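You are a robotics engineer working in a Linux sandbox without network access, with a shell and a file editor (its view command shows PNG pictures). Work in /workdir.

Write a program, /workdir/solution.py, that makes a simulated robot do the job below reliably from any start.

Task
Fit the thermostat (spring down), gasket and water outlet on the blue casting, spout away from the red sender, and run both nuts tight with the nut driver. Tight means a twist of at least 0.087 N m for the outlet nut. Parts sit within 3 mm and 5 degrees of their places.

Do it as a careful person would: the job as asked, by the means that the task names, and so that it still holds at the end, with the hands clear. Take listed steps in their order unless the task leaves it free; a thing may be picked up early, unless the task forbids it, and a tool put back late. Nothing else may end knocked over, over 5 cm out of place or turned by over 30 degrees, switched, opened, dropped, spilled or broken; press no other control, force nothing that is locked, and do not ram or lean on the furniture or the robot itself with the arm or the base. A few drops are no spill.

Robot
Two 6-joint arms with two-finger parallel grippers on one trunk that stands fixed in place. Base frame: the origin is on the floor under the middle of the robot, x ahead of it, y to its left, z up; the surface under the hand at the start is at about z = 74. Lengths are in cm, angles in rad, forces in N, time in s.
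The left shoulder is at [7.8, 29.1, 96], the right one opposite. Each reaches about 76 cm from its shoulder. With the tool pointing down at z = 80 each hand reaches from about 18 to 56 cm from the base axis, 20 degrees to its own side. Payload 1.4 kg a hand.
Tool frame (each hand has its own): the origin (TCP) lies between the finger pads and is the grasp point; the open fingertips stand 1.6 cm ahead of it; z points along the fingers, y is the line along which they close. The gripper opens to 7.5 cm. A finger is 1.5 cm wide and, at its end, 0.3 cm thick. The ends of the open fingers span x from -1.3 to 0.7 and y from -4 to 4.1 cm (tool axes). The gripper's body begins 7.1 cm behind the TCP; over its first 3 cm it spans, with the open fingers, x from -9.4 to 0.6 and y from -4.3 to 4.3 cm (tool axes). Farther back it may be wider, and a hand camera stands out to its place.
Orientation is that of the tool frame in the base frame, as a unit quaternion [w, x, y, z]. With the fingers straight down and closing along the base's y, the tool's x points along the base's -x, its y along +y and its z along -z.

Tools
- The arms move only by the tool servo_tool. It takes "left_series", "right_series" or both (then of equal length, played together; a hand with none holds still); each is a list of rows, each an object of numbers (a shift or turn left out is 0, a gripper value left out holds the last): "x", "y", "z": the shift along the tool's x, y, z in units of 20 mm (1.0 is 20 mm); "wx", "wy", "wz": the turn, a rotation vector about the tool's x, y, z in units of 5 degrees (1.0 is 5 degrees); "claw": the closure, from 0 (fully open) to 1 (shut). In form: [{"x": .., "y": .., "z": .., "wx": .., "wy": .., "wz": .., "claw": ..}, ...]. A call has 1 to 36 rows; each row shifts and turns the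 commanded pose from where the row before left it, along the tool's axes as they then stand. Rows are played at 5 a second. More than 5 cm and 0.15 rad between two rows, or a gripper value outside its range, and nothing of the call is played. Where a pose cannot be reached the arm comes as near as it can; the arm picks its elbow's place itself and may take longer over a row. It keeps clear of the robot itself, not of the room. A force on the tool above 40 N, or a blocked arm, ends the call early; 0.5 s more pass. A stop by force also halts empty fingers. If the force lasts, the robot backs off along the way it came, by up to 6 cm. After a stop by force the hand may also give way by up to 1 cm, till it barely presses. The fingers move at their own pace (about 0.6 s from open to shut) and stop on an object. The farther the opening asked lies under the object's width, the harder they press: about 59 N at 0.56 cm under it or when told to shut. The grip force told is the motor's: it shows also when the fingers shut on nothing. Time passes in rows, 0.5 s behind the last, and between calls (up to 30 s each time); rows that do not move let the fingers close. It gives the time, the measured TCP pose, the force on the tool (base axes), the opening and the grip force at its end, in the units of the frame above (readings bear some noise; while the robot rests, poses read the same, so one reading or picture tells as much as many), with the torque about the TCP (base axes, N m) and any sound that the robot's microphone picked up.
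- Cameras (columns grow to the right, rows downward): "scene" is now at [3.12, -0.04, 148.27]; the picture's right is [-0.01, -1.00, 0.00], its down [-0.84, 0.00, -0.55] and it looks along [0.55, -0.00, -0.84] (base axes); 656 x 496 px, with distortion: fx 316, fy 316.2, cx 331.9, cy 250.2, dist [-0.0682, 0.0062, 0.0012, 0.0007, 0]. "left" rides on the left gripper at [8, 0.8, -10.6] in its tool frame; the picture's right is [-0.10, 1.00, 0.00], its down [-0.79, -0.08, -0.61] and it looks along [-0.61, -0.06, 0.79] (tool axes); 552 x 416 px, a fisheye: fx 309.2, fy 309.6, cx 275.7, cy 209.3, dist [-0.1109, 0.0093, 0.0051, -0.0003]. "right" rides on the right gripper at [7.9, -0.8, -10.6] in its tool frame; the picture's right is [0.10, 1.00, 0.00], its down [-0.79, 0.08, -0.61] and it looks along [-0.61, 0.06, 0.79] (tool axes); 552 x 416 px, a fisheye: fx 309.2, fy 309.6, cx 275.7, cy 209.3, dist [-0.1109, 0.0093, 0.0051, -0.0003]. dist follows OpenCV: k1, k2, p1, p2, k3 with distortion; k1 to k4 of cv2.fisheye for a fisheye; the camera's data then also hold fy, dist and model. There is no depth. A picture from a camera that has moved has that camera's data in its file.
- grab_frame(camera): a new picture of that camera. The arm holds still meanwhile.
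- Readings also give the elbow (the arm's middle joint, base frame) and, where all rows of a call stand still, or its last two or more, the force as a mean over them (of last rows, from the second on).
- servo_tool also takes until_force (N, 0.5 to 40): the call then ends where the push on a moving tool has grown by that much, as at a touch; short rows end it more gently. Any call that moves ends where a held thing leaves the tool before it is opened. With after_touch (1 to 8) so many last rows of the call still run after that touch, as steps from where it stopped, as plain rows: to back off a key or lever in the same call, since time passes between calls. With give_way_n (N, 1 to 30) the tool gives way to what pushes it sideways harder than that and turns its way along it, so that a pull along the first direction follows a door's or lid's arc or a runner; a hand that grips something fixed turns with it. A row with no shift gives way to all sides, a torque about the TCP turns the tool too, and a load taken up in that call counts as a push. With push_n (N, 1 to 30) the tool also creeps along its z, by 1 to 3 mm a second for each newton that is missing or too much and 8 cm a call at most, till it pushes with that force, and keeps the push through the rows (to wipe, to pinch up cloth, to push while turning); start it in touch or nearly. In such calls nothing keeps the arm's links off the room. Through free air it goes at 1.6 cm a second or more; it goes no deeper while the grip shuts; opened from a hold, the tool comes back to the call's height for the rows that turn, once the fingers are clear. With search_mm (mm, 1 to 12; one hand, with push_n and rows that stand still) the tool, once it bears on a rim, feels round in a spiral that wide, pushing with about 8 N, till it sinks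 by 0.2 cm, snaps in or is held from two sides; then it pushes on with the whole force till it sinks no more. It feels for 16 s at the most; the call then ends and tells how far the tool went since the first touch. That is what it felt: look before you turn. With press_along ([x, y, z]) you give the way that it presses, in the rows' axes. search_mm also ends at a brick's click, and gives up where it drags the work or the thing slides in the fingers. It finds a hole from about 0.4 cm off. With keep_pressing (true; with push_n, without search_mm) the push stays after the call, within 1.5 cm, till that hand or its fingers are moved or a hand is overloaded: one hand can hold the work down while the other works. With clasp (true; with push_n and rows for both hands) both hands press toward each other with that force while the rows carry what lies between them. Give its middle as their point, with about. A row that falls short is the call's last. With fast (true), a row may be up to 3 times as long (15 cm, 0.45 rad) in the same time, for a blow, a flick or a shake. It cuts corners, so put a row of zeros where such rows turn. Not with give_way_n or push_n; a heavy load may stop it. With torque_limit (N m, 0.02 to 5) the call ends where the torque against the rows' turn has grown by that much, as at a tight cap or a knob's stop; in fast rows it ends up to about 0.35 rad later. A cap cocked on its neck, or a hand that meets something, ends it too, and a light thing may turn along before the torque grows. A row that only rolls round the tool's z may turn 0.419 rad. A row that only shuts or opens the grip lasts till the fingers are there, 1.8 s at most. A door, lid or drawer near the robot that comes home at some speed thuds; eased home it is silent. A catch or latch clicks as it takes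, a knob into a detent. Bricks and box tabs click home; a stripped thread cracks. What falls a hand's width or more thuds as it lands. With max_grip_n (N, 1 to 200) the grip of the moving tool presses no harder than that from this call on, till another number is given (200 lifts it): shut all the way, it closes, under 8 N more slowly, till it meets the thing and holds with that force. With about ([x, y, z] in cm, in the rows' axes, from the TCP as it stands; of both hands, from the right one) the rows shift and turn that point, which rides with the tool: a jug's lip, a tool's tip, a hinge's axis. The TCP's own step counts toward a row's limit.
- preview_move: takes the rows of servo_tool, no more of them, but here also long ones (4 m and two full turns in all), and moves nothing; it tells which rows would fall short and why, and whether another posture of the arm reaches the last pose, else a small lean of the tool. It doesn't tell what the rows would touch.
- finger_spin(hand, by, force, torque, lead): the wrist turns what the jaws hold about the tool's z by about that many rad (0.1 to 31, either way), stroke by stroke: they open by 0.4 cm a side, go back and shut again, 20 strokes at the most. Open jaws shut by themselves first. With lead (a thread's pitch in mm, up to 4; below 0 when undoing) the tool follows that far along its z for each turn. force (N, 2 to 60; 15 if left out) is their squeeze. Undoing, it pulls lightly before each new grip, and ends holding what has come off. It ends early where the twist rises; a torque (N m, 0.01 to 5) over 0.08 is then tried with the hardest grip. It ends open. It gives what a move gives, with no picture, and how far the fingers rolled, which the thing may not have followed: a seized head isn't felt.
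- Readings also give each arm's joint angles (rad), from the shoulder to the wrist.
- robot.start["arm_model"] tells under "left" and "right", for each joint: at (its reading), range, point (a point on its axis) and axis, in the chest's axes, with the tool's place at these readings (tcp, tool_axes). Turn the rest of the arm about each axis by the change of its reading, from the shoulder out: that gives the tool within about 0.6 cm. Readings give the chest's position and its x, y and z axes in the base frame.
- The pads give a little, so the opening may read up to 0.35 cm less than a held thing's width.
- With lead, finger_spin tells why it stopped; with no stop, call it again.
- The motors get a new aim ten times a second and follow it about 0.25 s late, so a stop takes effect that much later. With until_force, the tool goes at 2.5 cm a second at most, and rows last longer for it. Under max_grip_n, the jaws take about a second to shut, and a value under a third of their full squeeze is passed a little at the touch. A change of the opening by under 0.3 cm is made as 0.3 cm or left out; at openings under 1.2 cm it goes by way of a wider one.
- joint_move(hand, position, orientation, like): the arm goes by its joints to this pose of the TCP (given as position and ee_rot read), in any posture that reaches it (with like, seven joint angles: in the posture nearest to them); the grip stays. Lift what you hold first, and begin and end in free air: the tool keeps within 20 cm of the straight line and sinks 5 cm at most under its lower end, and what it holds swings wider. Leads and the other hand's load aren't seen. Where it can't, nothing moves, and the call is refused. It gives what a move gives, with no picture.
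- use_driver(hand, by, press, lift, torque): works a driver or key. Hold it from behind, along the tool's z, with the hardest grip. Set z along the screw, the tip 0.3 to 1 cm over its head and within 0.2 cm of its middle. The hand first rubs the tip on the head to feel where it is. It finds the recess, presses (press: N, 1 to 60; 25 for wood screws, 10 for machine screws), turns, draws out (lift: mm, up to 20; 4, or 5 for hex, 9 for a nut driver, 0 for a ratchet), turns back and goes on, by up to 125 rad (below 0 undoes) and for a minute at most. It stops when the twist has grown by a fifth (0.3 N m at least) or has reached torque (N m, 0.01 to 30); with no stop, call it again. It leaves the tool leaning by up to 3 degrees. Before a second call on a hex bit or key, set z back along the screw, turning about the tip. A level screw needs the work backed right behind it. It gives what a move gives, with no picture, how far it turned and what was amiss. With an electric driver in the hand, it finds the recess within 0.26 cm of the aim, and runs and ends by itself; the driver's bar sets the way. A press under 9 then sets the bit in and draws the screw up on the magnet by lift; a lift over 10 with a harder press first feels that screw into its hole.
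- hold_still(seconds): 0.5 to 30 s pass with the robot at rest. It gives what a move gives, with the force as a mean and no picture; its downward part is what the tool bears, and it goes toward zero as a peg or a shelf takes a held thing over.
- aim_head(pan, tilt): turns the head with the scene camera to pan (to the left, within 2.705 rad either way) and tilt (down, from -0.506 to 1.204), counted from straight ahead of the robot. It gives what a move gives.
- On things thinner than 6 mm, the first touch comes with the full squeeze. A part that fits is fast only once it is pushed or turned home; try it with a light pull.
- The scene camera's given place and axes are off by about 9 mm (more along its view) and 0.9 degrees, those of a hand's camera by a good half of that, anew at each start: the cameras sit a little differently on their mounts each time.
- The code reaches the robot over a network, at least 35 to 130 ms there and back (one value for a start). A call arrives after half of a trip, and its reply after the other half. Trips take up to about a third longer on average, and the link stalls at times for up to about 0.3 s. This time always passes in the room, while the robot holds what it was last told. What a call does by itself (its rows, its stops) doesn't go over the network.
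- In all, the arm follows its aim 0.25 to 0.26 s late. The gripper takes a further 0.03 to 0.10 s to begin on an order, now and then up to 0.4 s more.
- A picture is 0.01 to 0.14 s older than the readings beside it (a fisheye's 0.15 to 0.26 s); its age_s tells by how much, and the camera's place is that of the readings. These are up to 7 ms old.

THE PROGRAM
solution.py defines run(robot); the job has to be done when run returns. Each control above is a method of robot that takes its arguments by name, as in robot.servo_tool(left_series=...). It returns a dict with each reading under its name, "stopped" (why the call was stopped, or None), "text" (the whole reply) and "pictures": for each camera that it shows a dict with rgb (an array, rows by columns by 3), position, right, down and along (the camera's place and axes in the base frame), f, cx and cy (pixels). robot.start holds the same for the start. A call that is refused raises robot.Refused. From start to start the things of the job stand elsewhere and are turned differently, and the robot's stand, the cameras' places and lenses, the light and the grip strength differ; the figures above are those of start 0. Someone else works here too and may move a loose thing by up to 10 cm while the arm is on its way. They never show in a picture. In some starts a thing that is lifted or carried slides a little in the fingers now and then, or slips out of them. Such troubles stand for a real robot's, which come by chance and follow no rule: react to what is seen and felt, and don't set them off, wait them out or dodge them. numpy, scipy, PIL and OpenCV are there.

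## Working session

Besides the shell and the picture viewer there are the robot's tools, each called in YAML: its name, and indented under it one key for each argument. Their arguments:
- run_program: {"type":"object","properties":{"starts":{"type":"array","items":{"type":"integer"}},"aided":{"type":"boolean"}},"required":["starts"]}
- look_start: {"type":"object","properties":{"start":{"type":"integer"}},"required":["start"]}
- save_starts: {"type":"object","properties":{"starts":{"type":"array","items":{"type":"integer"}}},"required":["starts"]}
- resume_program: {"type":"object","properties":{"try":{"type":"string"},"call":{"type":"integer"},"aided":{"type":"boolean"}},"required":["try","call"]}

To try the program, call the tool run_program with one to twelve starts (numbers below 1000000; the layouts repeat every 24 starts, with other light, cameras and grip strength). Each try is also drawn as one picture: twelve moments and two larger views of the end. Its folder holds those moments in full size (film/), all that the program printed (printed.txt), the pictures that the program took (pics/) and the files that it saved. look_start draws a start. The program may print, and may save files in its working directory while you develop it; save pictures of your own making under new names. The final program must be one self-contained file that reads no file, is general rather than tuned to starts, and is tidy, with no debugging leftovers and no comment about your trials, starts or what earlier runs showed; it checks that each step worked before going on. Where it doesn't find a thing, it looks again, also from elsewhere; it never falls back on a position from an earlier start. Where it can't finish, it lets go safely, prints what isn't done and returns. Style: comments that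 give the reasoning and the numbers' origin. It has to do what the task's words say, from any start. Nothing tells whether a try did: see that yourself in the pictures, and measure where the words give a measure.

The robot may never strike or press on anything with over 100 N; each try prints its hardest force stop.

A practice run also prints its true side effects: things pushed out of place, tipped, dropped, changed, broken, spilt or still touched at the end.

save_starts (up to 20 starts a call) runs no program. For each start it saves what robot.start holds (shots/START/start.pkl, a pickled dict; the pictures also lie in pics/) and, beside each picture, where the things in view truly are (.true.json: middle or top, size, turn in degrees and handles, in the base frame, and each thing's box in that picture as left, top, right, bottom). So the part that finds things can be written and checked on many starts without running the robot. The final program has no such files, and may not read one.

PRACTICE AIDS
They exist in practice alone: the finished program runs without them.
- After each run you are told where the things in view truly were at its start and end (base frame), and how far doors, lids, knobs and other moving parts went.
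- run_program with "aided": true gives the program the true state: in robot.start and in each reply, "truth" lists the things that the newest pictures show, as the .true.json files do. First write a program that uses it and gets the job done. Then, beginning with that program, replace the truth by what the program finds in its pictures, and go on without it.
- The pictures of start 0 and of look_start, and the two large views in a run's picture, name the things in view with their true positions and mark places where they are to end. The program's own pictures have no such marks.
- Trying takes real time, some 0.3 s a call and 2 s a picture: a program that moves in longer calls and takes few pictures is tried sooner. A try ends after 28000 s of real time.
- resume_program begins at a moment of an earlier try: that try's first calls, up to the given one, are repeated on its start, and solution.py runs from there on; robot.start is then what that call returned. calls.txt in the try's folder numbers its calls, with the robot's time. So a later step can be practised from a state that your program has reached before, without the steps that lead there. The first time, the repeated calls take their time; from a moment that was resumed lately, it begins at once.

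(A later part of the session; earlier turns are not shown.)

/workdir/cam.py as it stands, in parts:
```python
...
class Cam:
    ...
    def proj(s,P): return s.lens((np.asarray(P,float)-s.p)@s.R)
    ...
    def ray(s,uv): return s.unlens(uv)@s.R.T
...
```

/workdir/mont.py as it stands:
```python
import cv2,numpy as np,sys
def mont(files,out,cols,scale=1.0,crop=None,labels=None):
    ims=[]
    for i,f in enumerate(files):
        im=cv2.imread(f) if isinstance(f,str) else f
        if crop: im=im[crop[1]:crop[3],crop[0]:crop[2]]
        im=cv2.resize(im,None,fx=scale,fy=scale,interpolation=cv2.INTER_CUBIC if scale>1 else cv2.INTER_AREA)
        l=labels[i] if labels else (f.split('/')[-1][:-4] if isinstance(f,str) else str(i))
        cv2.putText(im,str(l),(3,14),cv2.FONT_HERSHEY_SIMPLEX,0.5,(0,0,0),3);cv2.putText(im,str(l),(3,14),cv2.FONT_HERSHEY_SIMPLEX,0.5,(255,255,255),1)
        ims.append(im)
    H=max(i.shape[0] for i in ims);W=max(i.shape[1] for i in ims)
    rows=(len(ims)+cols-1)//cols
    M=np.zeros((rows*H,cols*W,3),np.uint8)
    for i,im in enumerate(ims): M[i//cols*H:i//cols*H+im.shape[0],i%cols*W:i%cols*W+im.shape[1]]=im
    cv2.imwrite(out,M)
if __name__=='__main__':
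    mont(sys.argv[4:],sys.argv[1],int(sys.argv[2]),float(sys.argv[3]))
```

View /workdir/v/a.png

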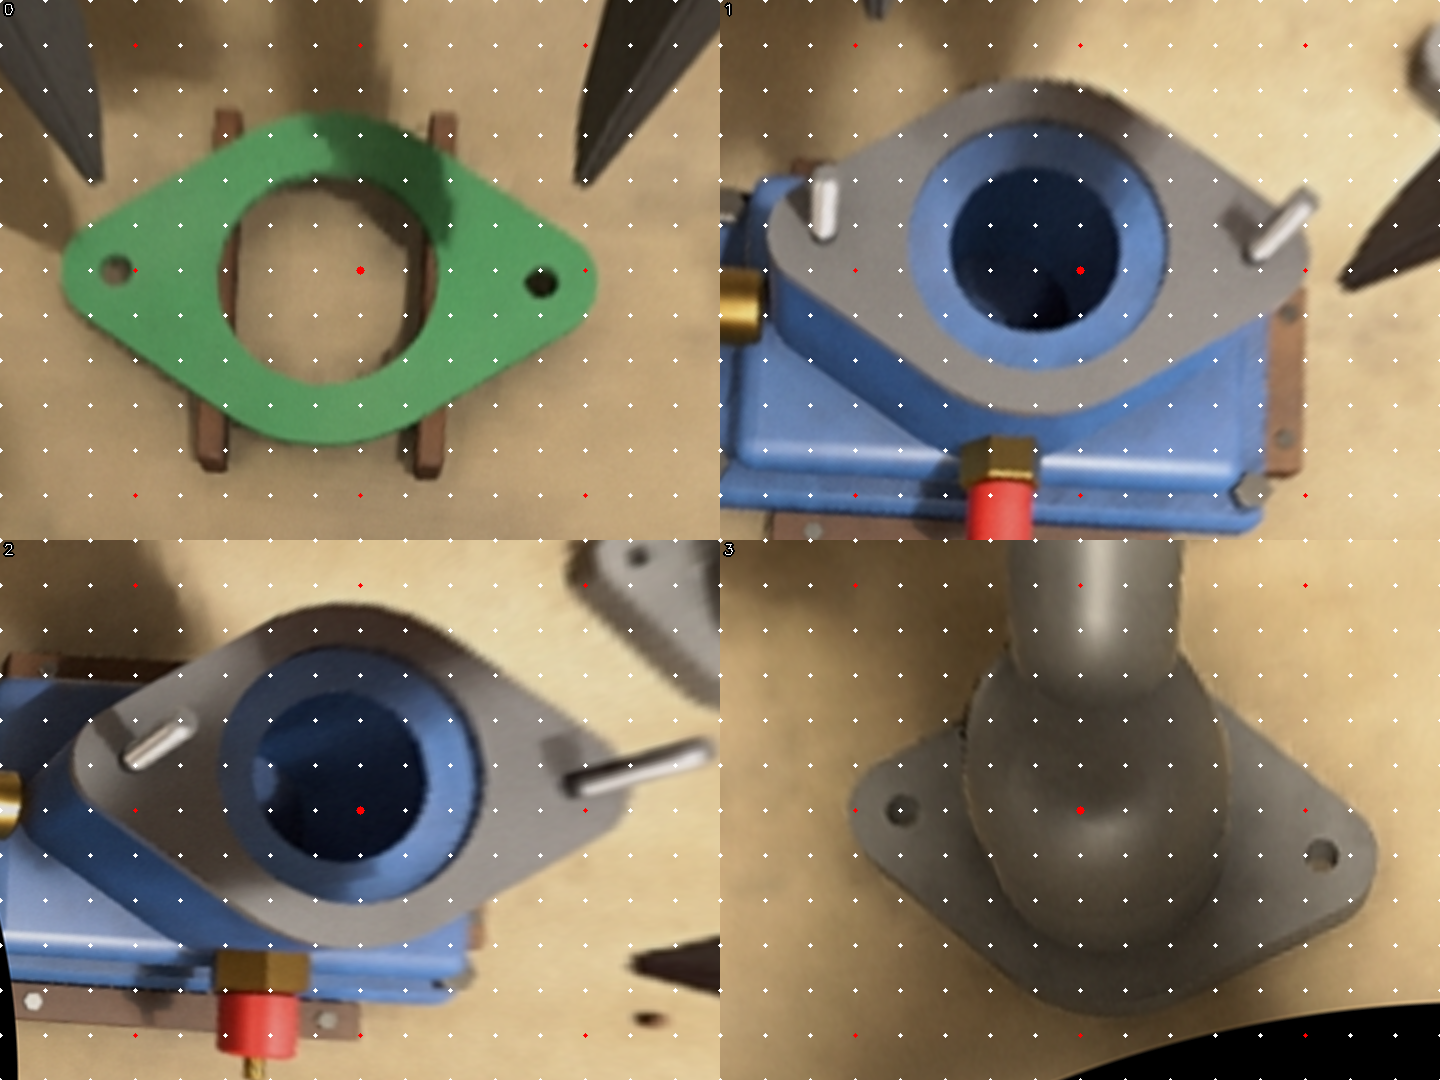

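```bash
cd /workdir; cat > base0.py <<'E'
import numpy as np, pickle, time, os
from scipy.spatial.transform import Rotation as Rot
np.set_printoptions(precision=2,suppress=True,linewidth=150)
def rv(v): return Rot.from_rotvec(v).as_matrix()
def lg(R): return Rot.from_matrix(R).as_rotvec()
DOWN=np.diag([-1.,1,-1])
def ori(az,tilt,roll=0): return rv([0,0,np.radians(az)])@rv([0,-np.radians(tilt),0])@DOWN@rv([0,0,np.radians(roll)])
def pose(r,h):
    q=r[h+'_ee_rot']; return np.array(r[h+'_position']),Rot.from_quat([q[1],q[2],q[3],q[0]]).as_matrix()
class B:
    def __init__(s,robot):
        s.robot=robot; s.r=robot.start; s.log=[]; s.cmd={h:pose(robot.start,h) for h in('left','right')}
    def move(s,h,p,R,claw=None,step=3.5,settle=1,quiet=True,**kw):
        p0,R0=s.cmd[h]; p=np.array(p,float)
        w=lg(R0.T@R); n=int(max(1,np.ceil(max(np.linalg.norm(p-p0)/step,np.linalg.norm(w)/0.13))))
        rows=[]
        for i in range(n):
            Ri=R0@rv(w*i/n); d=Ri.T@(p-p0)/n/2; ww=np.degrees(w/n)/5
            row=dict(x=d[0],y=d[1],z=d[2],wx=ww[0],wy=ww[1],wz=ww[2])
            if claw is not None: row['claw']=claw
            rows.append({k:float(v) for k,v in row.items()})
        rows+=[{}]*settle
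        r=s.robot.servo_tool(**{h+'_series':rows},**kw); s.r=r
        s.cmd[h]=(p,R); pm,Rm=pose(r,h)
        if not quiet or r['stopped'] or np.linalg.norm(pm-p)>0.6: print('move',h,p,'err',pm-p,np.degrees(lg(Rm@R.T)),'F',r[h+'_ft_force'],r['stopped'],'t',r['time_s'])
        return r
    def snap(s,c,tag):
        r=s.robot.grab_frame(camera=c); s.log.append((tag,c,r,s.r)); return r
    def save(s): pickle.dump((s.robot.start,s.log),open('log.pkl','wb'))
E
cat > e2.py <<'E'
def run(robot):
    b=B(robot); m=b.move
    T={t['name']:np.array(t['centre']) for t in robot.start['truth']}
    c=T['water jacket casting']+[0.8,-1,0]; c[2]=0
    m('right',[25,-42,98],ori(0,0)); m('left',[25,42,98],ori(0,0))
    robot.aim_head(pan=float(np.arctan2(c[1],c[0])),tilt=1.0); b.snap('scene','scene')
    for h,sg in(('left',1),('right',-1)):
        az0=np.degrees(np.arctan2(c[1]-sg*30,c[0]-6))
        for i,(dx,dy,z,az,t,ro) in enumerate([(-8,0,90,0,0,0),(-8,0,90,50,0,0),(-8,0,90,-50,0,0),(-3,0,88,0,15,0),(0,0,87,0,30,0),(0,0,88,35,30,0),(0,0,88,-35,30,0),
                (-3,0,90,0,20,50),(-3,0,90,0,20,-50),(-6,0,87,0,45,0),(-8,0,87,30,45,0),(-8,0,87,-30,45,0),(-14,0,80,0,0,0),(-14,0,80,40,15,0),(-14,0,80,-40,15,0),(-14,0,95,0,-15,0),(-12,10*sg,88,-20*sg,10,0),(-18,-8*sg,88,30*sg,10,0)]):
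            d=rv([0,0,np.radians(az0+az*0.5)])@[dx,0,0]+[0,dy,z]
            if z<85 and b.cmd[h][0][2]>85: m(h,c+d+[0,0,8],ori(az0+az,t,ro))
            m(h,c+d+([0,0,2] if z<85 else 0),ori(az0+az,t,ro)); b.snap(h,f'{h}{i}')
        m(h,[25,sg*42,98],ori(0,0))
    m('left',[30,8,92],ori(0,0)); m('right',[30,-3,90],ori(90,45)); b.snap('right','side_open')
    m('left',[30,8,92],ori(0,0),claw=1,settle=4); b.snap('right','side_shut'); b.snap('left','shut')
    m('left',[30,8,92],ori(-90,0),claw=1,settle=1); b.snap('right','front_shut')
    m('left',[30,8,92],ori(-90,0),claw=0.8,settle=3); b.snap('right','front_08'); b.snap('left','o08')
    m('left',[30,8,92],ori(-90,0),claw=0.5,settle=3); b.snap('right','front_05'); b.snap('left','o05')
    m('left',[30,8,92],ori(-90,0),claw=0.0,settle=3); b.snap('right','front_00'); b.snap('left','o00')
    b.save()
E
cat base0.py e2.py > solution.py
```

```text
(no output)
```

run_program:
  starts: [2,13]
  aided: true

```text
start 2: the program ran to its end; ended at 115 s after 97 calls; force stops 0; side effects: none; picture: runs/005_start2/film.png
truly, at the start (base frame, cm): brass wax thermostat middle [35.2, -0.1, 75.8], turned 169.0 degrees; outlet gasket middle [56.0, 24.0, 76.4], turned -90.0 degrees; water outlet middle [59.9, -16.4, 79.2], turned -99.0 degrees; outlet nut middle [37.6, 5.0, 74.4], turned 54.0 degrees; outlet nut middle [40.8, -15.0, 75.9], turned 28.0 degrees; stubby nut driver middle [46.0, -27.0, 80.4], turned -90.0 degrees; water jacket casting middle [48.7, 3.0, 79.0], turned -90.0 degrees; thermostat parts board middle [54.5, 2.0, 76.2], turned -90.0 degrees
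truly, at the end (base frame, cm): brass wax thermostat middle [35.2, -0.1, 75.8], turned 169.0 degrees; outlet gasket middle [56.0, 24.0, 76.4], turned -90.0 degrees; water outlet middle [59.9, -16.4, 79.2], turned -99.0 degrees; outlet nut middle [37.6, 5.0, 74.4], turned 54.0 degrees; water jacket casting middle [48.7, 3.0, 79.0], turned -90.0 degrees; thermostat parts board middle [54.5, 2.0, 76.2], turned -90.0 degrees; stubby nut driver middle [46.0, -27.0, 80.4], turned -90.0 degrees
ve right [47.08  0.22 88.  ] err [-0.78  0.73 -0.1 ] [-0.18 -0.87 67.31] F [-2.2, -2.6, 0.8] None t 62.6
move right [49.5  2.  87. ] err [-4.03  1.91 -0.37] [-0.74 -0.44 67.52] F [8.0, 5.6, 0.1] None t 64.1
move right [49.5  2.  88. ] err [-4.18  1.8  -0.35] [-0.11 -0.96 53.33] F [-0.1, 0.3, 0.9] None t 65.5
move right [49.5  2.  88. ] err [-4.23  1.86 -0.73] [ 0.01 -0.62 53.36] F [6.8, 4.9, 1.1] None t 68.3
move right [47.08  0.22 90.  ] err [-1.64  0.54 -0.65] [-0.26 -1.31 53.26] F [0.3, -0.9, 0.3] None t 69.9
move right [47.08  0.22 90.  ] err [-1.88  0.54 -0.86] [-0.   -0.43 53.04] F [6.5, 4.0, 0.0] None t 73.6
move right [44.67 -1.56 87.  ] err [ 0.54 -0.7  -0.85] [-0.51 -0.53 53.38] F [5.5, 2.9, -0.9] None t 76.0
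move right [44.5  -4.25 87.  ] err [ 2.78  0.42 -0.44] [ 0.1  -0.75 53.18] F [-8.7, -2.7, 0.5] None t 77.8
move right [42.05 -0.91 87.  ] err [ 1.   -2.95 -0.95] [ 0.21 -0.59 53.74] F [5.5, 2.5, -1.0] None t 80.4
move right [38.22 -6.3  88.  ] err [ 6.95 -3.85 -0.7 ] [ 0.63 -1.17 53.01] F [-4.9, -2.6, 0.2] None t 82.9
move right [38.22 -6.3  82.  ] err [ 7.03 -3.73 -0.54] [ 0.67 -0.9  53.01] F [1.2, 0.6, 1.4] None t 84.0
move right [41.74 -9.65 82.  ] err [ 8.46  0.27 -0.63] [-0.22 -1.23 52.76] F [-7.9, -2.4, 0.3] None t 86.0
move right [36.07 -1.94 82.  ] err [ 4.41 -7.44 -0.88] [ 0.23 -0.44 53.43] F [4.8, 2.6, -1.1] None t 89.1
move right [38.22 -6.3  95.  ] err [ 6.2  -3.76 -2.65] [ 3.67 -4.69 47.39] F [-7.2, -5.8, -1.8] None t 91.1
move right [ 41.22 -16.68  88.  ] err [13.19  2.17 -2.51] [ 3.11 -4.43 47.55] F [9.0, 2.2, 1.4] None t 92.9
move right [32.73  3.45 88.  ] err [  0.89 -10.61  -2.88] [ 3.32 -4.05 48.22] F [2.1, 1.7, -0.6] None t 95.1
move right [ 25. -42.  98.] err [29.35  7.4  -6.67] [ 4.38 -7.57 49.34] F [4.3, -0.6, 2.5] None t 98.0
move left [30.  8. 92.] err [ 0.42  1.41 -3.12] [-4.94 -3.33 -7.69] F [-4.3, 2.4, 0.1] None t 100.7
move right [30. -3. 90.] err [-1.39 -1.66 -5.41] [ 3.64 -7.13 49.6 ] F [-2.8, -1.2, 1.4] None t 104.3
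move left [30.  8. 92.] err [ 0.61  1.33 -3.13] [-4.93 -3.56 -7.8 ] F [-3.3, 1.8, -0.9] None t 106.3
move left [30.  8. 92.] err [ 0.94  1.57 -3.07] [-4.46 -4.46 -6.74] F [6.8, -3.4, 0.5] None t 109.8
move left [30.  8. 92.] err [ 0.66  1.47 -3.09] [-4.7  -3.73 -7.46] F [-0.5, 2.6, -0.6] None t 111.4
move left [30.  8. 92.] err [ 0.63  1.47 -3.1 ] [-4.7  -3.73 -7.46] F [2.1, -1.2, 0.0] None t 113.1
move left [30.  8. 92.] err [ 0.64  1.47 -3.08] [-4.7  -3.73 -7.46] F [-0.3, 1.2, -1.6] None t 114.8

start 13: the program ran to its end; ended at 116 s after 97 calls; force stops 0; side effects: none; picture: runs/005_start13/film.png
truly, at the start (base frame, cm): brass wax thermostat middle [37.0, 17.2, 75.8], turned 142.0 degrees; outlet gasket middle [56.0, 24.0, 76.4], turned -90.0 degrees; water outlet middle [56.4, -18.0, 79.2], turned -90.0 degrees; outlet nut middle [35.7, -16.5, 74.4], turned -121.0 degrees; outlet nut middle [37.5, -6.1, 74.4], turned -31.0 degrees; stubby nut driver middle [46.0, -27.0, 80.4], turned -90.0 degrees; water jacket casting middle [48.7, 3.0, 79.0], turned -90.0 degrees; thermostat parts board middle [54.5, 2.0, 76.2], turned -90.0 degrees
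truly, at the end (base frame, cm): brass wax thermostat middle [37.0, 17.2, 75.8], turned 142.0 degrees; outlet gasket middle [56.0, 24.0, 76.4], turned -90.0 degrees; water outlet middle [56.4, -18.0, 79.2], turned -90.0 degrees; outlet nut middle [35.7, -16.5, 74.4], turned -121.0 degrees; outlet nut middle [37.5, -6.1, 74.4], turned -31.0 degrees; water jacket casting middle [48.7, 3.0, 79.0], turned -90.0 degrees; thermostat parts board middle [54.5, 2.0, 76.2], turned -90.0 degrees; stubby nut driver middle [46.0, -27.0, 80.4], turned -90.0 degrees
right [47.08  0.22 88.  ] err [-1.01  0.49  0.02] [-0.28 -0.48 66.94] F [-0.6, 0.1, 1.5] None t 63.4
move right [49.5  2.  87. ] err [-4.17  1.69 -0.24] [-0.21 -0.35 67.35] F [7.4, 5.6, 0.0] None t 64.8
move right [49.5  2.  88. ] err [-4.35  1.62 -0.52] [-0.14 -0.37 52.79] F [4.4, 2.6, 0.8] None t 66.2
move right [49.5  2.  88. ] err [-4.29  1.65 -0.68] [ 0.27 -0.38 53.35] F [6.5, 4.5, 0.0] None t 69.1
move right [47.08  0.22 90.  ] err [-1.75  0.39 -0.44] [-0.29 -1.44 53.34] F [5.4, 3.2, 2.4] None t 70.7
move right [47.08  0.22 90.  ] err [-1.93  0.45 -0.74] [ 0.16 -0.42 52.95] F [6.0, 3.4, -0.2] None t 74.4
move right [44.67 -1.56 87.  ] err [ 0.6  -0.83 -0.78] [-0.3  -0.18 53.28] F [4.7, 2.8, -0.4] None t 76.8
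move right [44.5  -4.25 87.  ] err [ 2.82  0.34 -0.46] [-0.04 -0.73 52.97] F [-9.6, -2.5, -0.7] None t 78.6
move right [42.05 -0.91 87.  ] err [ 1.07 -3.07 -0.7 ] [ 0.29 -0.43 53.53] F [3.1, 2.2, -0.6] None t 81.3
move right [38.22 -6.3  88.  ] err [ 6.96 -3.88 -0.54] [ 0.67 -0.9  53.01] F [-6.3, -4.4, -1.0] None t 83.7
move right [38.22 -6.3  82.  ] err [ 6.83 -3.95 -0.48] [ 0.6  -0.68 53.01] F [1.1, 0.6, 0.7] None t 84.9
move right [41.74 -9.65 82.  ] err [ 8.32  0.2  -0.46] [-0.09 -0.85 52.96] F [-9.6, -3.6, 0.5] None t 86.9
move right [36.07 -1.94 82.  ] err [ 4.29 -7.47 -0.71] [ 0.23 -0.2  53.55] F [5.2, 1.6, -0.9] None t 90.0
move right [38.22 -6.3  95.  ] err [ 6.08 -3.94 -2.59] [ 3.78 -4.65 47.38] F [-6.4, -5.1, -2.5] None t 92.0
move right [ 41.22 -16.68  88.  ] err [13.01  2.02 -2.41] [ 2.94 -4.39 47.62] F [-11.4, -3.5, -0.6] None t 94.0
move right [32.73  3.45 88.  ] err [  0.95 -10.78  -3.03] [ 3.33 -4.17 48.22] F [5.6, 3.8, -0.4] None t 96.3
move right [ 25. -42.  98.] err [29.11  7.4  -6.61] [ 4.61 -7.09 49.19] F [5.4, -0.2, 2.0] None t 99.1
move left [30.  8. 92.] err [ 0.53  1.47 -2.91] [-5.28 -3.79 -8.03] F [-4.6, 3.0, 1.0] None t 101.9
move right [30. -3. 90.] err [-1.58 -1.85 -5.48] [ 3.8  -7.23 49.14] F [0.7, 1.1, 2.2] None t 105.4
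move left [30.  8. 92.] err [ 0.59  1.44 -2.92] [-5.16 -3.67 -7.69] F [-0.3, -0.2, 1.0] None t 107.5
move left [30.  8. 92.] err [ 0.58  1.51 -2.99] [-4.95 -3.49 -7.38] F [-3.8, 1.9, -0.6] None t 111.0
move left [30.  8. 92.] err [ 0.61  1.46 -2.96] [-4.95 -3.49 -7.38] F [-1.1, 1.7, -0.5] None t 112.6
move left [30.  8. 92.] err [ 0.65  1.48 -2.97] [-5.03 -3.57 -7.71] F [0.2, -0.3, 0.8] None t 114.3
move left [30.  8. 92.] err [ 0.65  1.49 -2.97] [-5.03 -3.57 -7.71] F [-0.3, 0.7, -0.9] None t 116.0
```

```bash
cd /workdir; head -12 runs/005_start2/printed.txt | cut -c1-200; python3 - <<'E'
import pickle,numpy as np
s,L=pickle.load(open('runs/005_start2/log.pkl','rb'))
for t,c,r,m in L[:26]:
    if c=='scene': continue
    print(t,m[c+'_position'],m[c+'_joint angles'],[l for l in m['text'].split('\n') if not l.split(':')[0] in m or 'allow' in l])
E
```

```text
move left [37.73  9.58 95.  ] err [ 0.64  0.57 -2.59] [-5.32 -3.65 -7.82] F [-7.3, 4.3, -1.5] None t 45.9
move left [40.69 20.15 88.  ] err [ 2.26 -0.36 -3.2 ] [-4.6  -3.7  -7.14] F [4.0, -1.0, -0.5] None t 47.8
move left [32.36 -0.51 88.  ] err [-0.29  1.03 -2.24] [-5.27 -3.95 -7.95] F [0.0, 1.1, -0.9] None t 50.0
move left [25. 42. 98.] err [ 4.79  2.31 -6.16] [-4.59 -3.78 -7.22] F [-3.9, -2.3, -1.1] None t 53.4
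move right [45.66 -5.02 90.  ] err [-0.53 -0.52 -0.22] [-0.16  0.01 -0.64] F [6.0, 5.0, 1.3] None t 58.8
move right [41.66  0.43 90.  ] err [ 2.17 -4.41 -0.08] [ 0.06 -0.5  67.66] F [-0.7, -0.8, 0.6] None t 60.4
move right [47.08  0.22 88.  ] err [-0.78  0.73 -0.1 ] [-0.18 -0.87 67.31] F [-2.2, -2.6, 0.8] None t 62.6
move right [49.5  2.  87. ] err [-4.03  1.91 -0.37] [-0.74 -0.44 67.52] F [8.0, 5.6, 0.1] None t 64.1
move right [49.5  2.  88. ] err [-4.18  1.8  -0.35] [-0.11 -0.96 53.33] F [-0.1, 0.3, 0.9] None t 65.5
move right [49.5  2.  88. ] err [-4.23  1.86 -0.73] [ 0.01 -0.62 53.36] F [6.8, 4.9, 1.1] None t 68.3
move right [47.08  0.22 90.  ] err [-1.64  0.54 -0.65] [-0.26 -1.31 53.26] F [0.3, -0.9, 0.3] None t 69.9
move right [47.08  0.22 90.  ] err [-1.88  0.54 -0.86] [-0.   -0.43 53.04] F [6.5, 4.0, 0.0] None t 73.6
left0 [42.65, 6.54, 90.17] [0.569, 0.908, 0.0, 0.826, 1.408, 1.569, 0.002] ["left joints allow a turn about the tool's z of: [2.094, -2.094]"]
left1 [41.51, 3.21, 89.84] [0.571, 0.867, 0.0, 0.915, 1.367, 1.569, 0.866] ["left joints allow a turn about the tool's z of: [2.967, -1.047]"]
left2 [45.28, 8.83, 89.78] [0.569, 0.876, 0.0, 0.899, 1.374, 1.567, -0.871] ["left joints allow a turn about the tool's z of: [1.047, -2.967]"]
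left3 [46.85, 3.71, 87.78] [0.571, 0.838, 0.0, 1.035, 1.016, 1.567, -0.003] ["left joints allow a turn about the tool's z of: [2.094, -2.094]"]
left4 [49.28, 2.11, 86.84] [0.572, 0.7, 0.0, 1.363, 0.564, 1.569, 0.002] ["left joints allow a turn about the tool's z of: [2.094, -2.094]"]
left5 [49.54, 1.96, 88.1] [0.623, 0.752, 0.0, 1.215, 0.742, 1.878, 0.595] ["left joints allow a turn about the tool's z of: [2.793, -1.396]"]
left6 [49.55, 1.99, 88.07] [0.518, 0.757, 0.0, 1.204, 0.752, 1.262, -0.592] ["left joints allow a turn about the tool's z of: [1.396, -2.618]"]
left7 [47.05, 3.49, 89.83] [0.644, 0.672, 0.0, 1.267, 0.853, 1.588, -0.794] ["left joints allow a turn about the tool's z of: [1.222, -2.967]"]
left8 [46.81, 3.67, 89.77] [0.501, 0.668, 0.0, 1.274, 0.86, 1.548, 0.799] ["left joints allow a turn about the tool's z of: [2.967, -1.222]"]
left9 [44.47, 5.42, 86.81] [0.571, 0.344, 0.0, 2.046, -0.023, 1.576, 0.003] ["left joints allow a turn about the tool's z of: [2.094, -2.094]"]
left10 [41.93, 4.41, 86.96] [0.745, 0.349, 0.0, 2.009, 0.127, 2.039, 0.531] ["left joints allow a turn about the tool's z of: [2.618, -1.396]"]
left11 [44.2, 7.98, 87.05] [0.4, 0.346, 0.0, 2.011, 0.126, 1.11, -0.525] ["left joints allow a turn about the tool's z of: [1.571, -2.618]"]
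left12 [37.71, 9.52, 82.06] [0.572, 0.703, 0.0, 1.518, 0.923, 1.567, 0.0] ["left joints allow a turn about the tool's z of: [2.094, -2.094]"]
left13 [35.69, 5.12, 81.79] [0.695, 0.539, 0.0, 1.785, 0.644, 1.754, 0.803] ["left joints allow a turn about the tool's z of: [2.967, -1.222]"]
left14 [41.05, 13.08, 81.95] [0.449, 0.534, 0.0, 1.785, 0.637, 1.382, -0.798] ["left joints allow a turn about the tool's z of: [1.222, -2.967]"]
left15 [38.37, 10.15, 92.41] [0.562, 0.796, 0.0, 0.977, 1.529, 1.559, -0.152] ["left joints allow a turn about the tool's z of: [1.92, -2.269]"]
left16 [42.95, 19.79, 84.8] [0.267, 0.454, 0.0, 1.787, 0.696, 1.384, -0.763] ["left joints allow a turn about the tool's z of: [1.222, -2.967]"]
left17 [32.07, 0.52, 85.76] [0.817, 0.449, 0.0, 1.758, 0.681, 1.653, 0.627] ["left joints allow a turn about the tool's z of: [2.793, -1.396]"]
right0 [42.7, -2.91, 89.96] [0.634, 1.058, 0.0, 0.552, 1.52, 1.569, 0.012] ["right joints allow a turn about the tool's z of: [2.094, -2.094]"]
right1 [45.13, -5.54, 89.78] [0.632, 0.976, 0.0, 0.716, 1.452, 1.573, -0.864] ["right joints allow a turn about the tool's z of: [0.349, -1.047]"]
right2 [43.83, -3.98, 89.92] [0.632, 1.075, 0.0, 0.518, 1.538, 1.571, -0.311] ["right joints allow a turn about the tool's z of: [2.443, -1.745]"]
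right3 [46.3, 0.95, 87.9] [0.654, 1.03, 0.0, 0.67, 1.323, 1.335, -1.141] ["right joints allow a turn about the tool's z of: [0.349, -0.873]"]
right4 [45.47, 3.91, 86.63] [0.634, 0.935, 0.0, 0.923, 1.061, 1.103, -1.129] ["right joints allow a turn about the tool's z of: [3.316, -0.873]"]
right5 [45.32, 3.8, 87.65] [0.625, 1.21, 0.0, 0.347, 1.559, 1.052, -1.546] ["right joints allow a turn about the tool's z of: [0.0, -0.349]"]
right6 [45.27, 3.86, 87.27] [0.689, 0.705, 0.0, 1.34, 0.578, 1.44, -0.232] ["right joints allow a turn about the tool's z of: [2.269, -1.745]"]
```

```bash
cd /workdir; python3 - <<'E'
import pickle,numpy as np,cv2
from mont import mont
s,L=pickle.load(open('runs/005_start2/log.pkl','rb'))
D={t:r['pictures'][c]['rgb'][::-1,::-1,::-1].copy() for t,c,r,m in L}
k=['side_open','side_shut','front_shut','front_05','shut','o08']
mont([D[x] for x in k],'v/a.png',3,1.1,labels=k)
for t,c,r,m in L[-9:]: print(t,m['left_opening'],m['left_grip_force'])
E
```

```text
side_shut 0.0 42.0
shut 0.0 42.0
front_shut 0.0 41.5
front_08 1.5 0.1
o08 1.5 0.1
front_05 3.71 0.1
o05 3.71 0.1
front_00 7.5 0.1
o00 7.5 0.1
```

View /workdir/v/a.png

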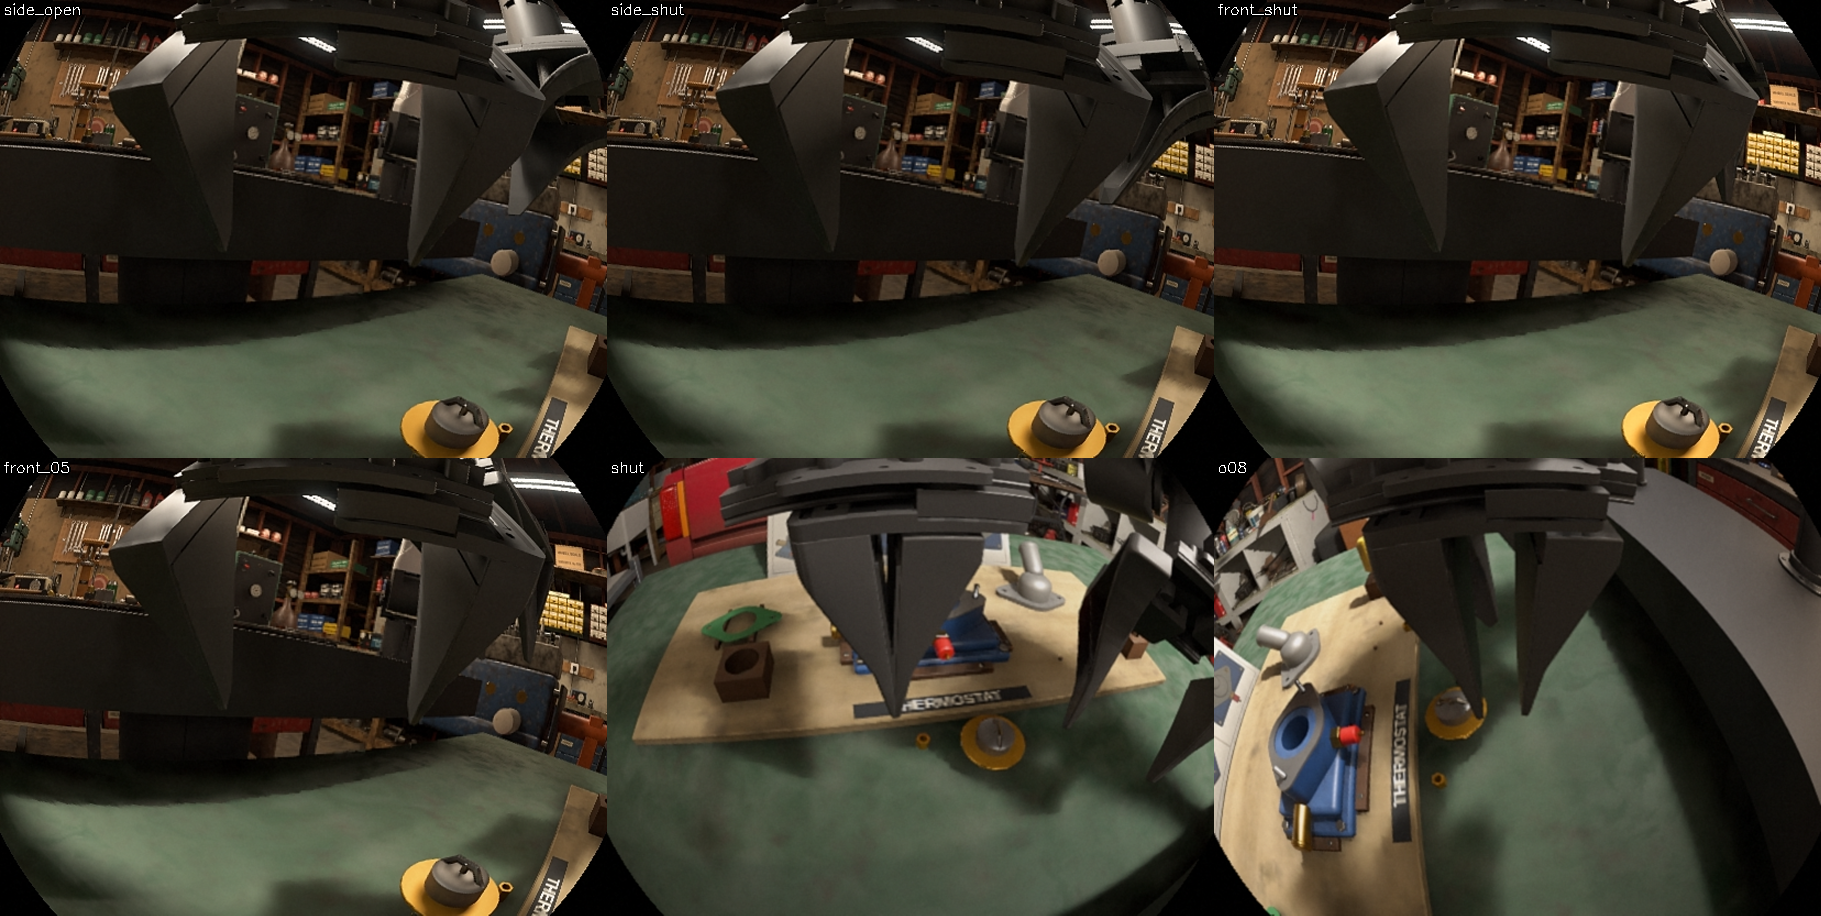

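```bash
cd /workdir; cat > edge.py <<'E'
from cam import *
def samp(img,uv):
    sh=uv.shape[:-1]; m=uv.reshape(-1,2).astype(np.float32); n=len(m); w=512; pad=(-n)%w
    m=np.vstack([m,np.zeros((pad,2),np.float32)]).reshape(-1,w,2)
    o=cv2.remap(img,m[...,0],m[...,1],cv2.INTER_LINEAR,borderMode=cv2.BORDER_REPLICATE)
    return o.reshape(n+pad,-1)[:n].reshape(sh+(-1,))
def loz(z,R=3.7,r=1.2,a=4.6,n=72):
    # hull of circles; long axis y
    s=(R-r)/a; al=np.arcsin(s)   # normal's angle from x axis
    pts=[]
    for th in np.linspace(-al,al,9): pts.append([R*np.cos(th),R*np.sin(th)])
    for th in np.linspace(al,np.pi-al,9): pts.append([r*np.cos(th),a+r*np.sin(th)])
    pts=np.array(pts); pts=np.vstack([pts,-pts]); return np.c_[pts,np.full(len(pts),z)]
def poly(V,step=None,closed=True,n=None):
    V=np.asarray(V,float)
    if closed: V=np.vstack([V,V[:1]])
    d=np.diff(V,axis=0); L=np.linalg.norm(d,axis=1); c=np.r_[0,np.cumsum(L)]
    n=n or max(2,int(c[-1]/step)); s=(np.arange(n)+.5)*c[-1]/n; i=np.searchsorted(c,s)-1
    return V[i]+d[i]*((s-c[i])/L[i])[:,None], d[i]/L[i][:,None]
def circ(c,r,n):
    t=(np.arange(n)+.5)*2*np.pi/n; return np.asarray(c)+r*np.c_[np.cos(t),np.sin(t),0*t], np.c_[-np.sin(t),np.cos(t),0*t]
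def cylsil(a,b,r,eye,n):
    a=np.asarray(a,float);b=np.asarray(b,float);u=(b-a)/np.linalg.norm(b-a); v=eye-a; v=v-u*(v@u); D=np.linalg.norm(v); v/=D; w=np.cross(u,v)
    c=r/D; s=np.sqrt(1-c*c); t=((np.arange(n)+.5)/n)[:,None]; ax=a+(b-a)*t
    return np.vstack([ax+r*(c*v+s*w),ax+r*(c*v-s*w)]),np.vstack([np.tile(u,(n,1)),np.tile(-u,(n,1))])
def normals(cam,P,T):
    uv=cam.proj(P); t=cam.proj(P+0.01*T)-uv; t/=np.linalg.norm(t,axis=1)[:,None]+1e-12
    return uv,np.c_[-t[:,1],t[:,0]]
def search(img,uv,n,reach,ming=4):
    s=np.arange(-reach-1,reach+1.01,0.5); t=np.c_[n[:,1],-n[:,0]]
    pr=sum(samp(img,uv[:,None]+s[None,:,None]*n[:,None]+k*t[:,None]) for k in(-1,0,1))/3
    g=np.linalg.norm(pr[:,2:]-pr[:,:-2],axis=2); s=s[1:-1]
    pk=(g[:,1:-1]>=g[:,:-2])&(g[:,1:-1]>g[:,2:])
    sc=np.where(pk,np.sqrt(g[:,1:-1]),0)*np.exp(-0.5*(s[1:-1]/(0.7*reach))**2)
    i=sc.argmax(1)+1; r=np.arange(len(uv)); a,b,c=g[r,i-1],g[r,i],g[r,i+1]
    off=s[i]+0.5*np.clip(0.5*(a-c)/(a-2*b+c-1e-9),-1,1)
    return off,(sc.max(1)>0)&(b>ming)
def moved(cam,x,piv):
    import copy; c=copy.copy(cam); r=rv(x[3:]); c.R=r@cam.R; c.p=piv+r@(cam.p-piv)+x[:3]; return c
def draw(cam,P,sc=2,ok=None,im=None,col=(0,0,255)):
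    if im is None: im=cv2.resize(cam.rgb[...,::-1].copy(),None,fx=sc,fy=sc,interpolation=cv2.INTER_CUBIC)
    for i,u in enumerate(cam.proj(P)):
        if np.abs(u).max()<3000: cv2.circle(im,tuple(int(v) for v in ((u+.5)*sc-.5)*8),8,(0,255,0) if ok is not None and ok[i] else col,-1,cv2.LINE_AA,3)
    return im
E
cat > t2.py <<'E'
from edge import *
from mont import mont
import sys
G=dict(cx=49.5,zf=80.8,Rc=2.8,dc=0.2,Rb=1.85,a=4.6,r=1.2,R=3.7,rs=0.3,gR=2.35,gz=76.45)
def model(G,eye,ox=0,oy=0):
    o=np.array([G['cx']+ox,2+oy,0]); E=[]
    V=loz(G['zf'],G['R'],G['r'],G['a']); E.append(poly(V+o,n=80))
    E.append(circ(o+[0,0,G['zf']],G['Rc'],48)); E.append(circ(o+[0,0,G['zf']-G['dc']],G['Rb'],32))
    for s in(-1,1): E.append(cylsil(o+[0,s*G['a'],G['zf']+.2],o+[0,s*G['a'],82.4],G['rs'],eye,5))
    g=np.array([56+ox,24+oy,0]); E.append(poly(loz(G['gz'],G['R'],G['r'],G['a'])+g,n=40)); E.append(circ(g+[0,0,G['gz']],G['gR'],20))
    c=np.array([[39.5,-32],[69.5,-32],[69.5,36],[39.5,36]])+[ox,oy]
    for i in range(4):
        a,b=c[i],c[(i+1)%4]; nn=np.array([b[1]-a[1],a[0]-b[0]]); z=74 if (eye[:2]-a)@nn>0 else 75.5
        E.append(poly([[*a,z],[*b,z]],n=40 if i%2 else 20,closed=False))
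    return np.vstack([e[0] for e in E]),np.vstack([e[1] for e in E])
def gmask(cam,h):
    m=np.zeros(cam.rgb.shape[:2],np.uint8)
    pts=np.array([[0,415],[0,390],[120,400],[75,315],[180,160],[220,160],[228,335],[350,325],[352,150],[385,150],[505,310],[470,400],[551,390],[551,415]]) if h=='left' else np.array([[0,415],[0,390],[90,400],[45,310],[160,150],[195,150],[190,325],[325,335],[330,165],[365,165],[470,320],[430,400],[551,390],[551,415]])
    cv2.fillPoly(m,[pts],1); yy,xx=np.mgrid[:416,:552]; m[np.hypot(xx-276,yy-209)>280]=1; m[:3]=1;m[:,:3]=1;m[:,-3:]=1; return m
def visible(cam,uv,mask):
    return samp(np.pad(mask,0).astype(np.float32),uv)[:,0]<0.01
def blue_init(cam,P0):
    im=cv2.GaussianBlur(cam.rgb.astype(np.float32),(0,0),1); b=(im[...,2]-im[...,0])/(im.sum(2)+30); f=np.clip((b-0.04)/0.06,0,1)
    return f
def fitcam(cam,h,G,ox=0,oy=0):
    img=cam.rgb.astype(np.float32); mask=gmask(cam,h); piv=np.array([G['cx']+ox,2+oy,G['zf']])
    # coarse: shift so that blue ring is inside / not blue on the face
    f=blue_init(cam,piv); ins=np.vstack([circ(piv,r,24)[0] for r in(0.8,1.6,2.5)]); out=np.vstack([circ(piv,3.1,36)[0],poly(loz(0,3.4,0.9)+piv,n=48)[0]])
    best=None
    for sc in(-0.8,0,0.8):
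        v=(cam.p-piv)/np.linalg.norm(cam.p-piv)
        ui,uo=cam.proj(ins+v*sc),cam.proj(out+v*sc); d=np.stack(np.meshgrid(np.arange(-45,46,2.),np.arange(-45,46,2.)),-1).reshape(-1,1,2)
        s=samp(f,ui+d)[...,0].mean(1)-samp(f,uo+d)[...,0].mean(1); i=s.argmax()
        if best is None or s[i]>best[0]: best=(s[i],d[i,0],sc,v)
    _,d,sc,v=best; r=cam.ray(cam.proj(piv)+d)[0]; D=np.linalg.norm(cam.p-piv)-sc
    x0=np.r_[piv-(cam.p+r*D),0,0,0]
    res=[]
    for rot in [np.zeros(3)]+[s*0.05*e for e in np.eye(3) for s in(-1,1)]:
        x=x0.copy(); x[3:]=rot
        for it,reach in enumerate((6,5,4,4,8,6,4,3,2,2)):
            c=moved(cam,x,piv); P,T=model(G,c.p,ox,oy)
            if it<3: P,T=P[:180],T[:180]
            uv,n=normals(c,P,T); off,ok=search(img,uv,n,reach); vis=visible(c,uv,mask); ok&=vis
            J=np.stack([((moved(cam,x+1e-4*e,piv).proj(P)-uv)*n).sum(1)/1e-4 for e in np.eye(6)],1)
            dx=np.zeros(6); Pr=np.diag(1/np.array([1.5]*3+[0.06]*3)**2)
            for k in range(5):
                r_=off-J@dx; w=ok/(1+(r_/(0.25*reach))**2); dx=np.linalg.solve(J.T@(J*w[:,None])+Pr,J.T@(w*off)-Pr@x)
            x=x+dx
        good=ok&(np.abs(off-J@dx)<1); res.append((good.sum(),x,good,vis))
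    _,x,good,vis=max(res,key=lambda t:t[0])
    return moved(cam,x,piv),x,good,vis
if __name__=='__main__':
    out=[];ims=[]
    for run in('005_start2','005_start13'):
        s,L=pickle.load(open(f'runs/{run}/log.pkl','rb'))
        for t,h,r,m in L:
            if not t[-1].isdigit() or not t.startswith(h): continue
            cam=Cam(r['pictures'][h]); c,x,good,vis=fitcam(cam,h,G)
            print(run,t,good.sum(),vis.sum(),x[:3],np.degrees(x[3:])); out.append((run,t,h,cam,c,m,good.sum(),vis.sum()))
            if len(ims)<36 and run=='005_start2': ims.append(draw(c,model(G,c.p)[0],1,good))
    pickle.dump(out,open('fits.pkl','wb')); mont(ims[0:18:3],'v/a.png',3)
E
python3 t2.py
```

```text
005_start2 left0 263 302 [ 0.348 -0.641 -0.629] [ 1.134 -2.965  2.091]
005_start2 left1 187 210 [ 0.718 -0.492 -0.385] [ 0.819 -2.309  2.303]
005_start2 left2 153 169 [-0.135 -0.317 -0.741] [ 1.288 -3.507  2.31 ]
005_start2 left3 227 258 [ 0.215 -0.84  -0.622] [ 0.458 -2.749  2.716]
005_start2 left4 216 236 [ 0.147 -1.151 -0.466] [-0.724 -2.07   2.787]
005_start2 left5 247 290 [ 0.848 -1.165 -0.354] [-0.615 -3.581  2.8  ]
005_start2 left6 218 229 [-0.518 -0.992 -0.565] [ 0.239 -1.273  2.779]
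005_start2 left7 198 220 [-0.285 -0.612 -0.656] [-0.251 -2.887  2.767]
005_start2 left8 238 282 [ 0.978 -1.001 -0.506] [ 0.528 -3.201  2.849]
005_start2 left9 212 258 [ 0.252 -0.846  0.126] [-1.427 -1.468  2.018]
005_start2 left10 268 308 [ 0.588 -0.85   0.56 ] [-1.507 -3.199  1.975]
005_start2 left11 215 241 [-0.237 -0.645 -0.178] [-0.223 -0.264  3.045]
005_start2 left12 70 118 [ 0.91  -1.143 -1.103] [-1.263 -0.352 -0.513]
005_start2 left13 166 178 [ 0.327 -0.482  0.146] [-0.162 -3.488  2.562]
005_start2 left14 119 135 [-0.064 -0.13  -0.61 ] [ 1.794 -1.173  2.479]
005_start2 left15 251 278 [ 0.701 -0.281 -0.652] [ 1.225 -3.79   1.944]
005_start2 left16 236 258 [ 0.574 -0.219 -0.87 ] [ 1.255 -2.557  2.673]
005_start2 left17 180 223 [ 0.263 -0.542  0.204] [-0.387 -3.155  2.336]
005_start2 right0 180 237 [ 0.076  0.692 -0.809] [ 1.107 -1.24  -2.203]
005_start2 right1 173 191 [-0.573  0.035 -0.763] [ 0.752 -0.132 -2.343]
005_start2 right2 223 254 [-0.278  0.545 -0.899] [ 0.988 -0.913 -2.255]
005_start2 right3 191 217 [-0.881  0.03  -1.062] [ 0.787 -0.111 -1.803]
005_start2 right4 213 240 [-1.14   0.167 -0.986] [ 0.59   1.506 -1.743]
005_start2 right5 204 226 [-0.783  0.117 -0.423] [ 0.739  0.545 -1.877]
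005_start2 right6 279 291 [-0.445  0.653 -0.937] [ 1.514  0.598 -1.713]
005_start2 right7 218 245 [-0.282  0.817 -0.728] [ 1.142  0.193 -2.194]
005_start2 right8 268 287 [-0.814 -0.483 -1.278] [ 0.64   1.545 -2.262]
005_start2 right9 216 257 [-0.932  0.47  -0.635] [ 0.615  2.07  -1.318]
005_start2 right10 249 284 [-0.955  0.162 -0.676] [ 0.081  0.99  -1.361]
005_start2 right11 228 282 [-0.456  0.644 -0.47 ] [ 1.791  1.296 -1.293]
005_start2 right12 48 55 [-0.215 -0.124 -0.824] [-1.878  0.467 -1.631]
005_start2 right13 90 202 [1.432 2.568 2.185] [ 1.025 -4.919  2.003]
005_start2 right14 202 231 [ 0.122  0.191 -0.65 ] [ 1.53   0.176 -2.269]
005_start2 right15 199 209 [-0.054  0.062 -0.794] [ 0.269 -0.817 -2.625]
005_start2 right16 245 274 [ 0.062  0.058 -0.424] [ 0.807 -0.081 -2.172]
005_start2 right17 106 201 [2.538 1.212 3.48 ] [1.994 8.556 0.86 ]
005_start13 left0 269 293 [ 0.012  0.537 -1.416] [1.665 1.008 0.01 ]
005_start13 left1 155 178 [-0.196  0.767 -1.193] [1.386 1.165 0.234]
005_start13 left2 161 173 [-0.08   0.622 -1.523] [1.421 0.802 0.277]
005_start13 left3 224 242 [ 0.191  0.639 -1.487] [1.758 1.209 0.396]
005_start13 left4 203 220 [ 0.39   0.397 -1.549] [1.233 1.294 0.212]
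005_start13 left5 239 288 [ 0.537  0.826 -1.366] [1.563 1.004 0.441]
005_start13 left6 207 229 [ 0.025  0.034 -1.426] [1.313 0.816 0.022]
005_start13 left7 201 220 [ 0.187  0.586 -1.595] [1.268 0.842 0.452]
005_start13 left8 240 279 [ 0.045  0.517 -1.555] [1.697 1.806 0.03 ]
005_start13 left9 202 240 [ 0.633  0.457 -1.701] [ 1.34   1.401 -0.219]
005_start13 left10 241 277 [ 0.748  0.837 -1.479] [ 1.672  1.015 -0.078]
005_start13 left11 216 235 [ 0.268 -0.178 -1.629] [0.815 2.147 0.66 ]
005_start13 left12 93 101 [ 0.077  0.551 -1.25 ] [1.385 1.416 0.312]
005_start13 left13 138 152 [ 0.229  0.859 -1.554] [1.492 1.098 0.459]
005_start13 left14 109 117 [ 0.131  0.072 -1.756] [2.033 1.813 0.118]
005_start13 left15 261 288 [ 0.143  0.733 -1.45 ] [1.487 1.037 0.314]
005_start13 left16 226 249 [ 0.209  0.134 -1.81 ] [1.015 1.248 0.23 ]
005_start13 left17 170 232 [-0.128  0.845 -1.352] [1.6   1.674 2.028]
005_start13 right0 199 237 [ 0.495  1.139 -0.032] [ 1.398 -2.185  0.447]
005_start13 right1 191 210 [-0.295  0.827 -0.755] [ 0.868 -1.354  0.547]
005_start13 right2 239 269 [ 0.1    0.825 -0.734] [ 1.123 -1.504  0.41 ]
005_start13 right3 206 226 [-0.259  0.643 -0.751] [ 0.859 -1.251  0.554]
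005_start13 right4 217 239 [-0.439  0.832 -0.609] [ 0.739 -1.094  0.768]
005_start13 right5 195 215 [0.139 1.171 0.34 ] [ 1.859 -2.02   0.474]
005_start13 right6 275 292 [ 0.168  0.738 -0.541] [ 0.896 -1.014  0.728]
005_start13 right7 226 258 [ 0.321  0.839 -0.577] [ 1.209 -1.218  0.442]
005_start13 right8 273 287 [-0.409  0.398 -0.753] [ 0.802 -0.061  0.03 ]
005_start13 right9 247 279 [-0.439  0.852 -0.117] [ 0.599 -1.41   1.072]
005_start13 right10 256 289 [-0.478  0.724 -0.268] [ 0.812 -1.774  0.59 ]
005_start13 right11 263 302 [-0.14   0.614  0.146] [ 0.801 -0.94   0.708]
005_start13 right12 55 61 [-0.358  0.431 -0.679] [-1.811 -0.203  1.19 ]
005_start13 right13 119 212 [2.737 1.059 4.327] [-3.378 -5.347  1.284]
005_start13 right14 211 245 [-0.03   0.515 -0.307] [ 1.172 -0.944  0.431]
005_start13 right15 194 205 [-0.078  0.664 -0.722] [ 0.194 -1.016  0.055]
005_start13 right16 244 263 [-0.37   0.241 -0.466] [ 0.595 -1.356  0.739]
005_start13 right17 140 225 [2.033 0.302 4.578] [-0.703 -5.413  0.343]
```

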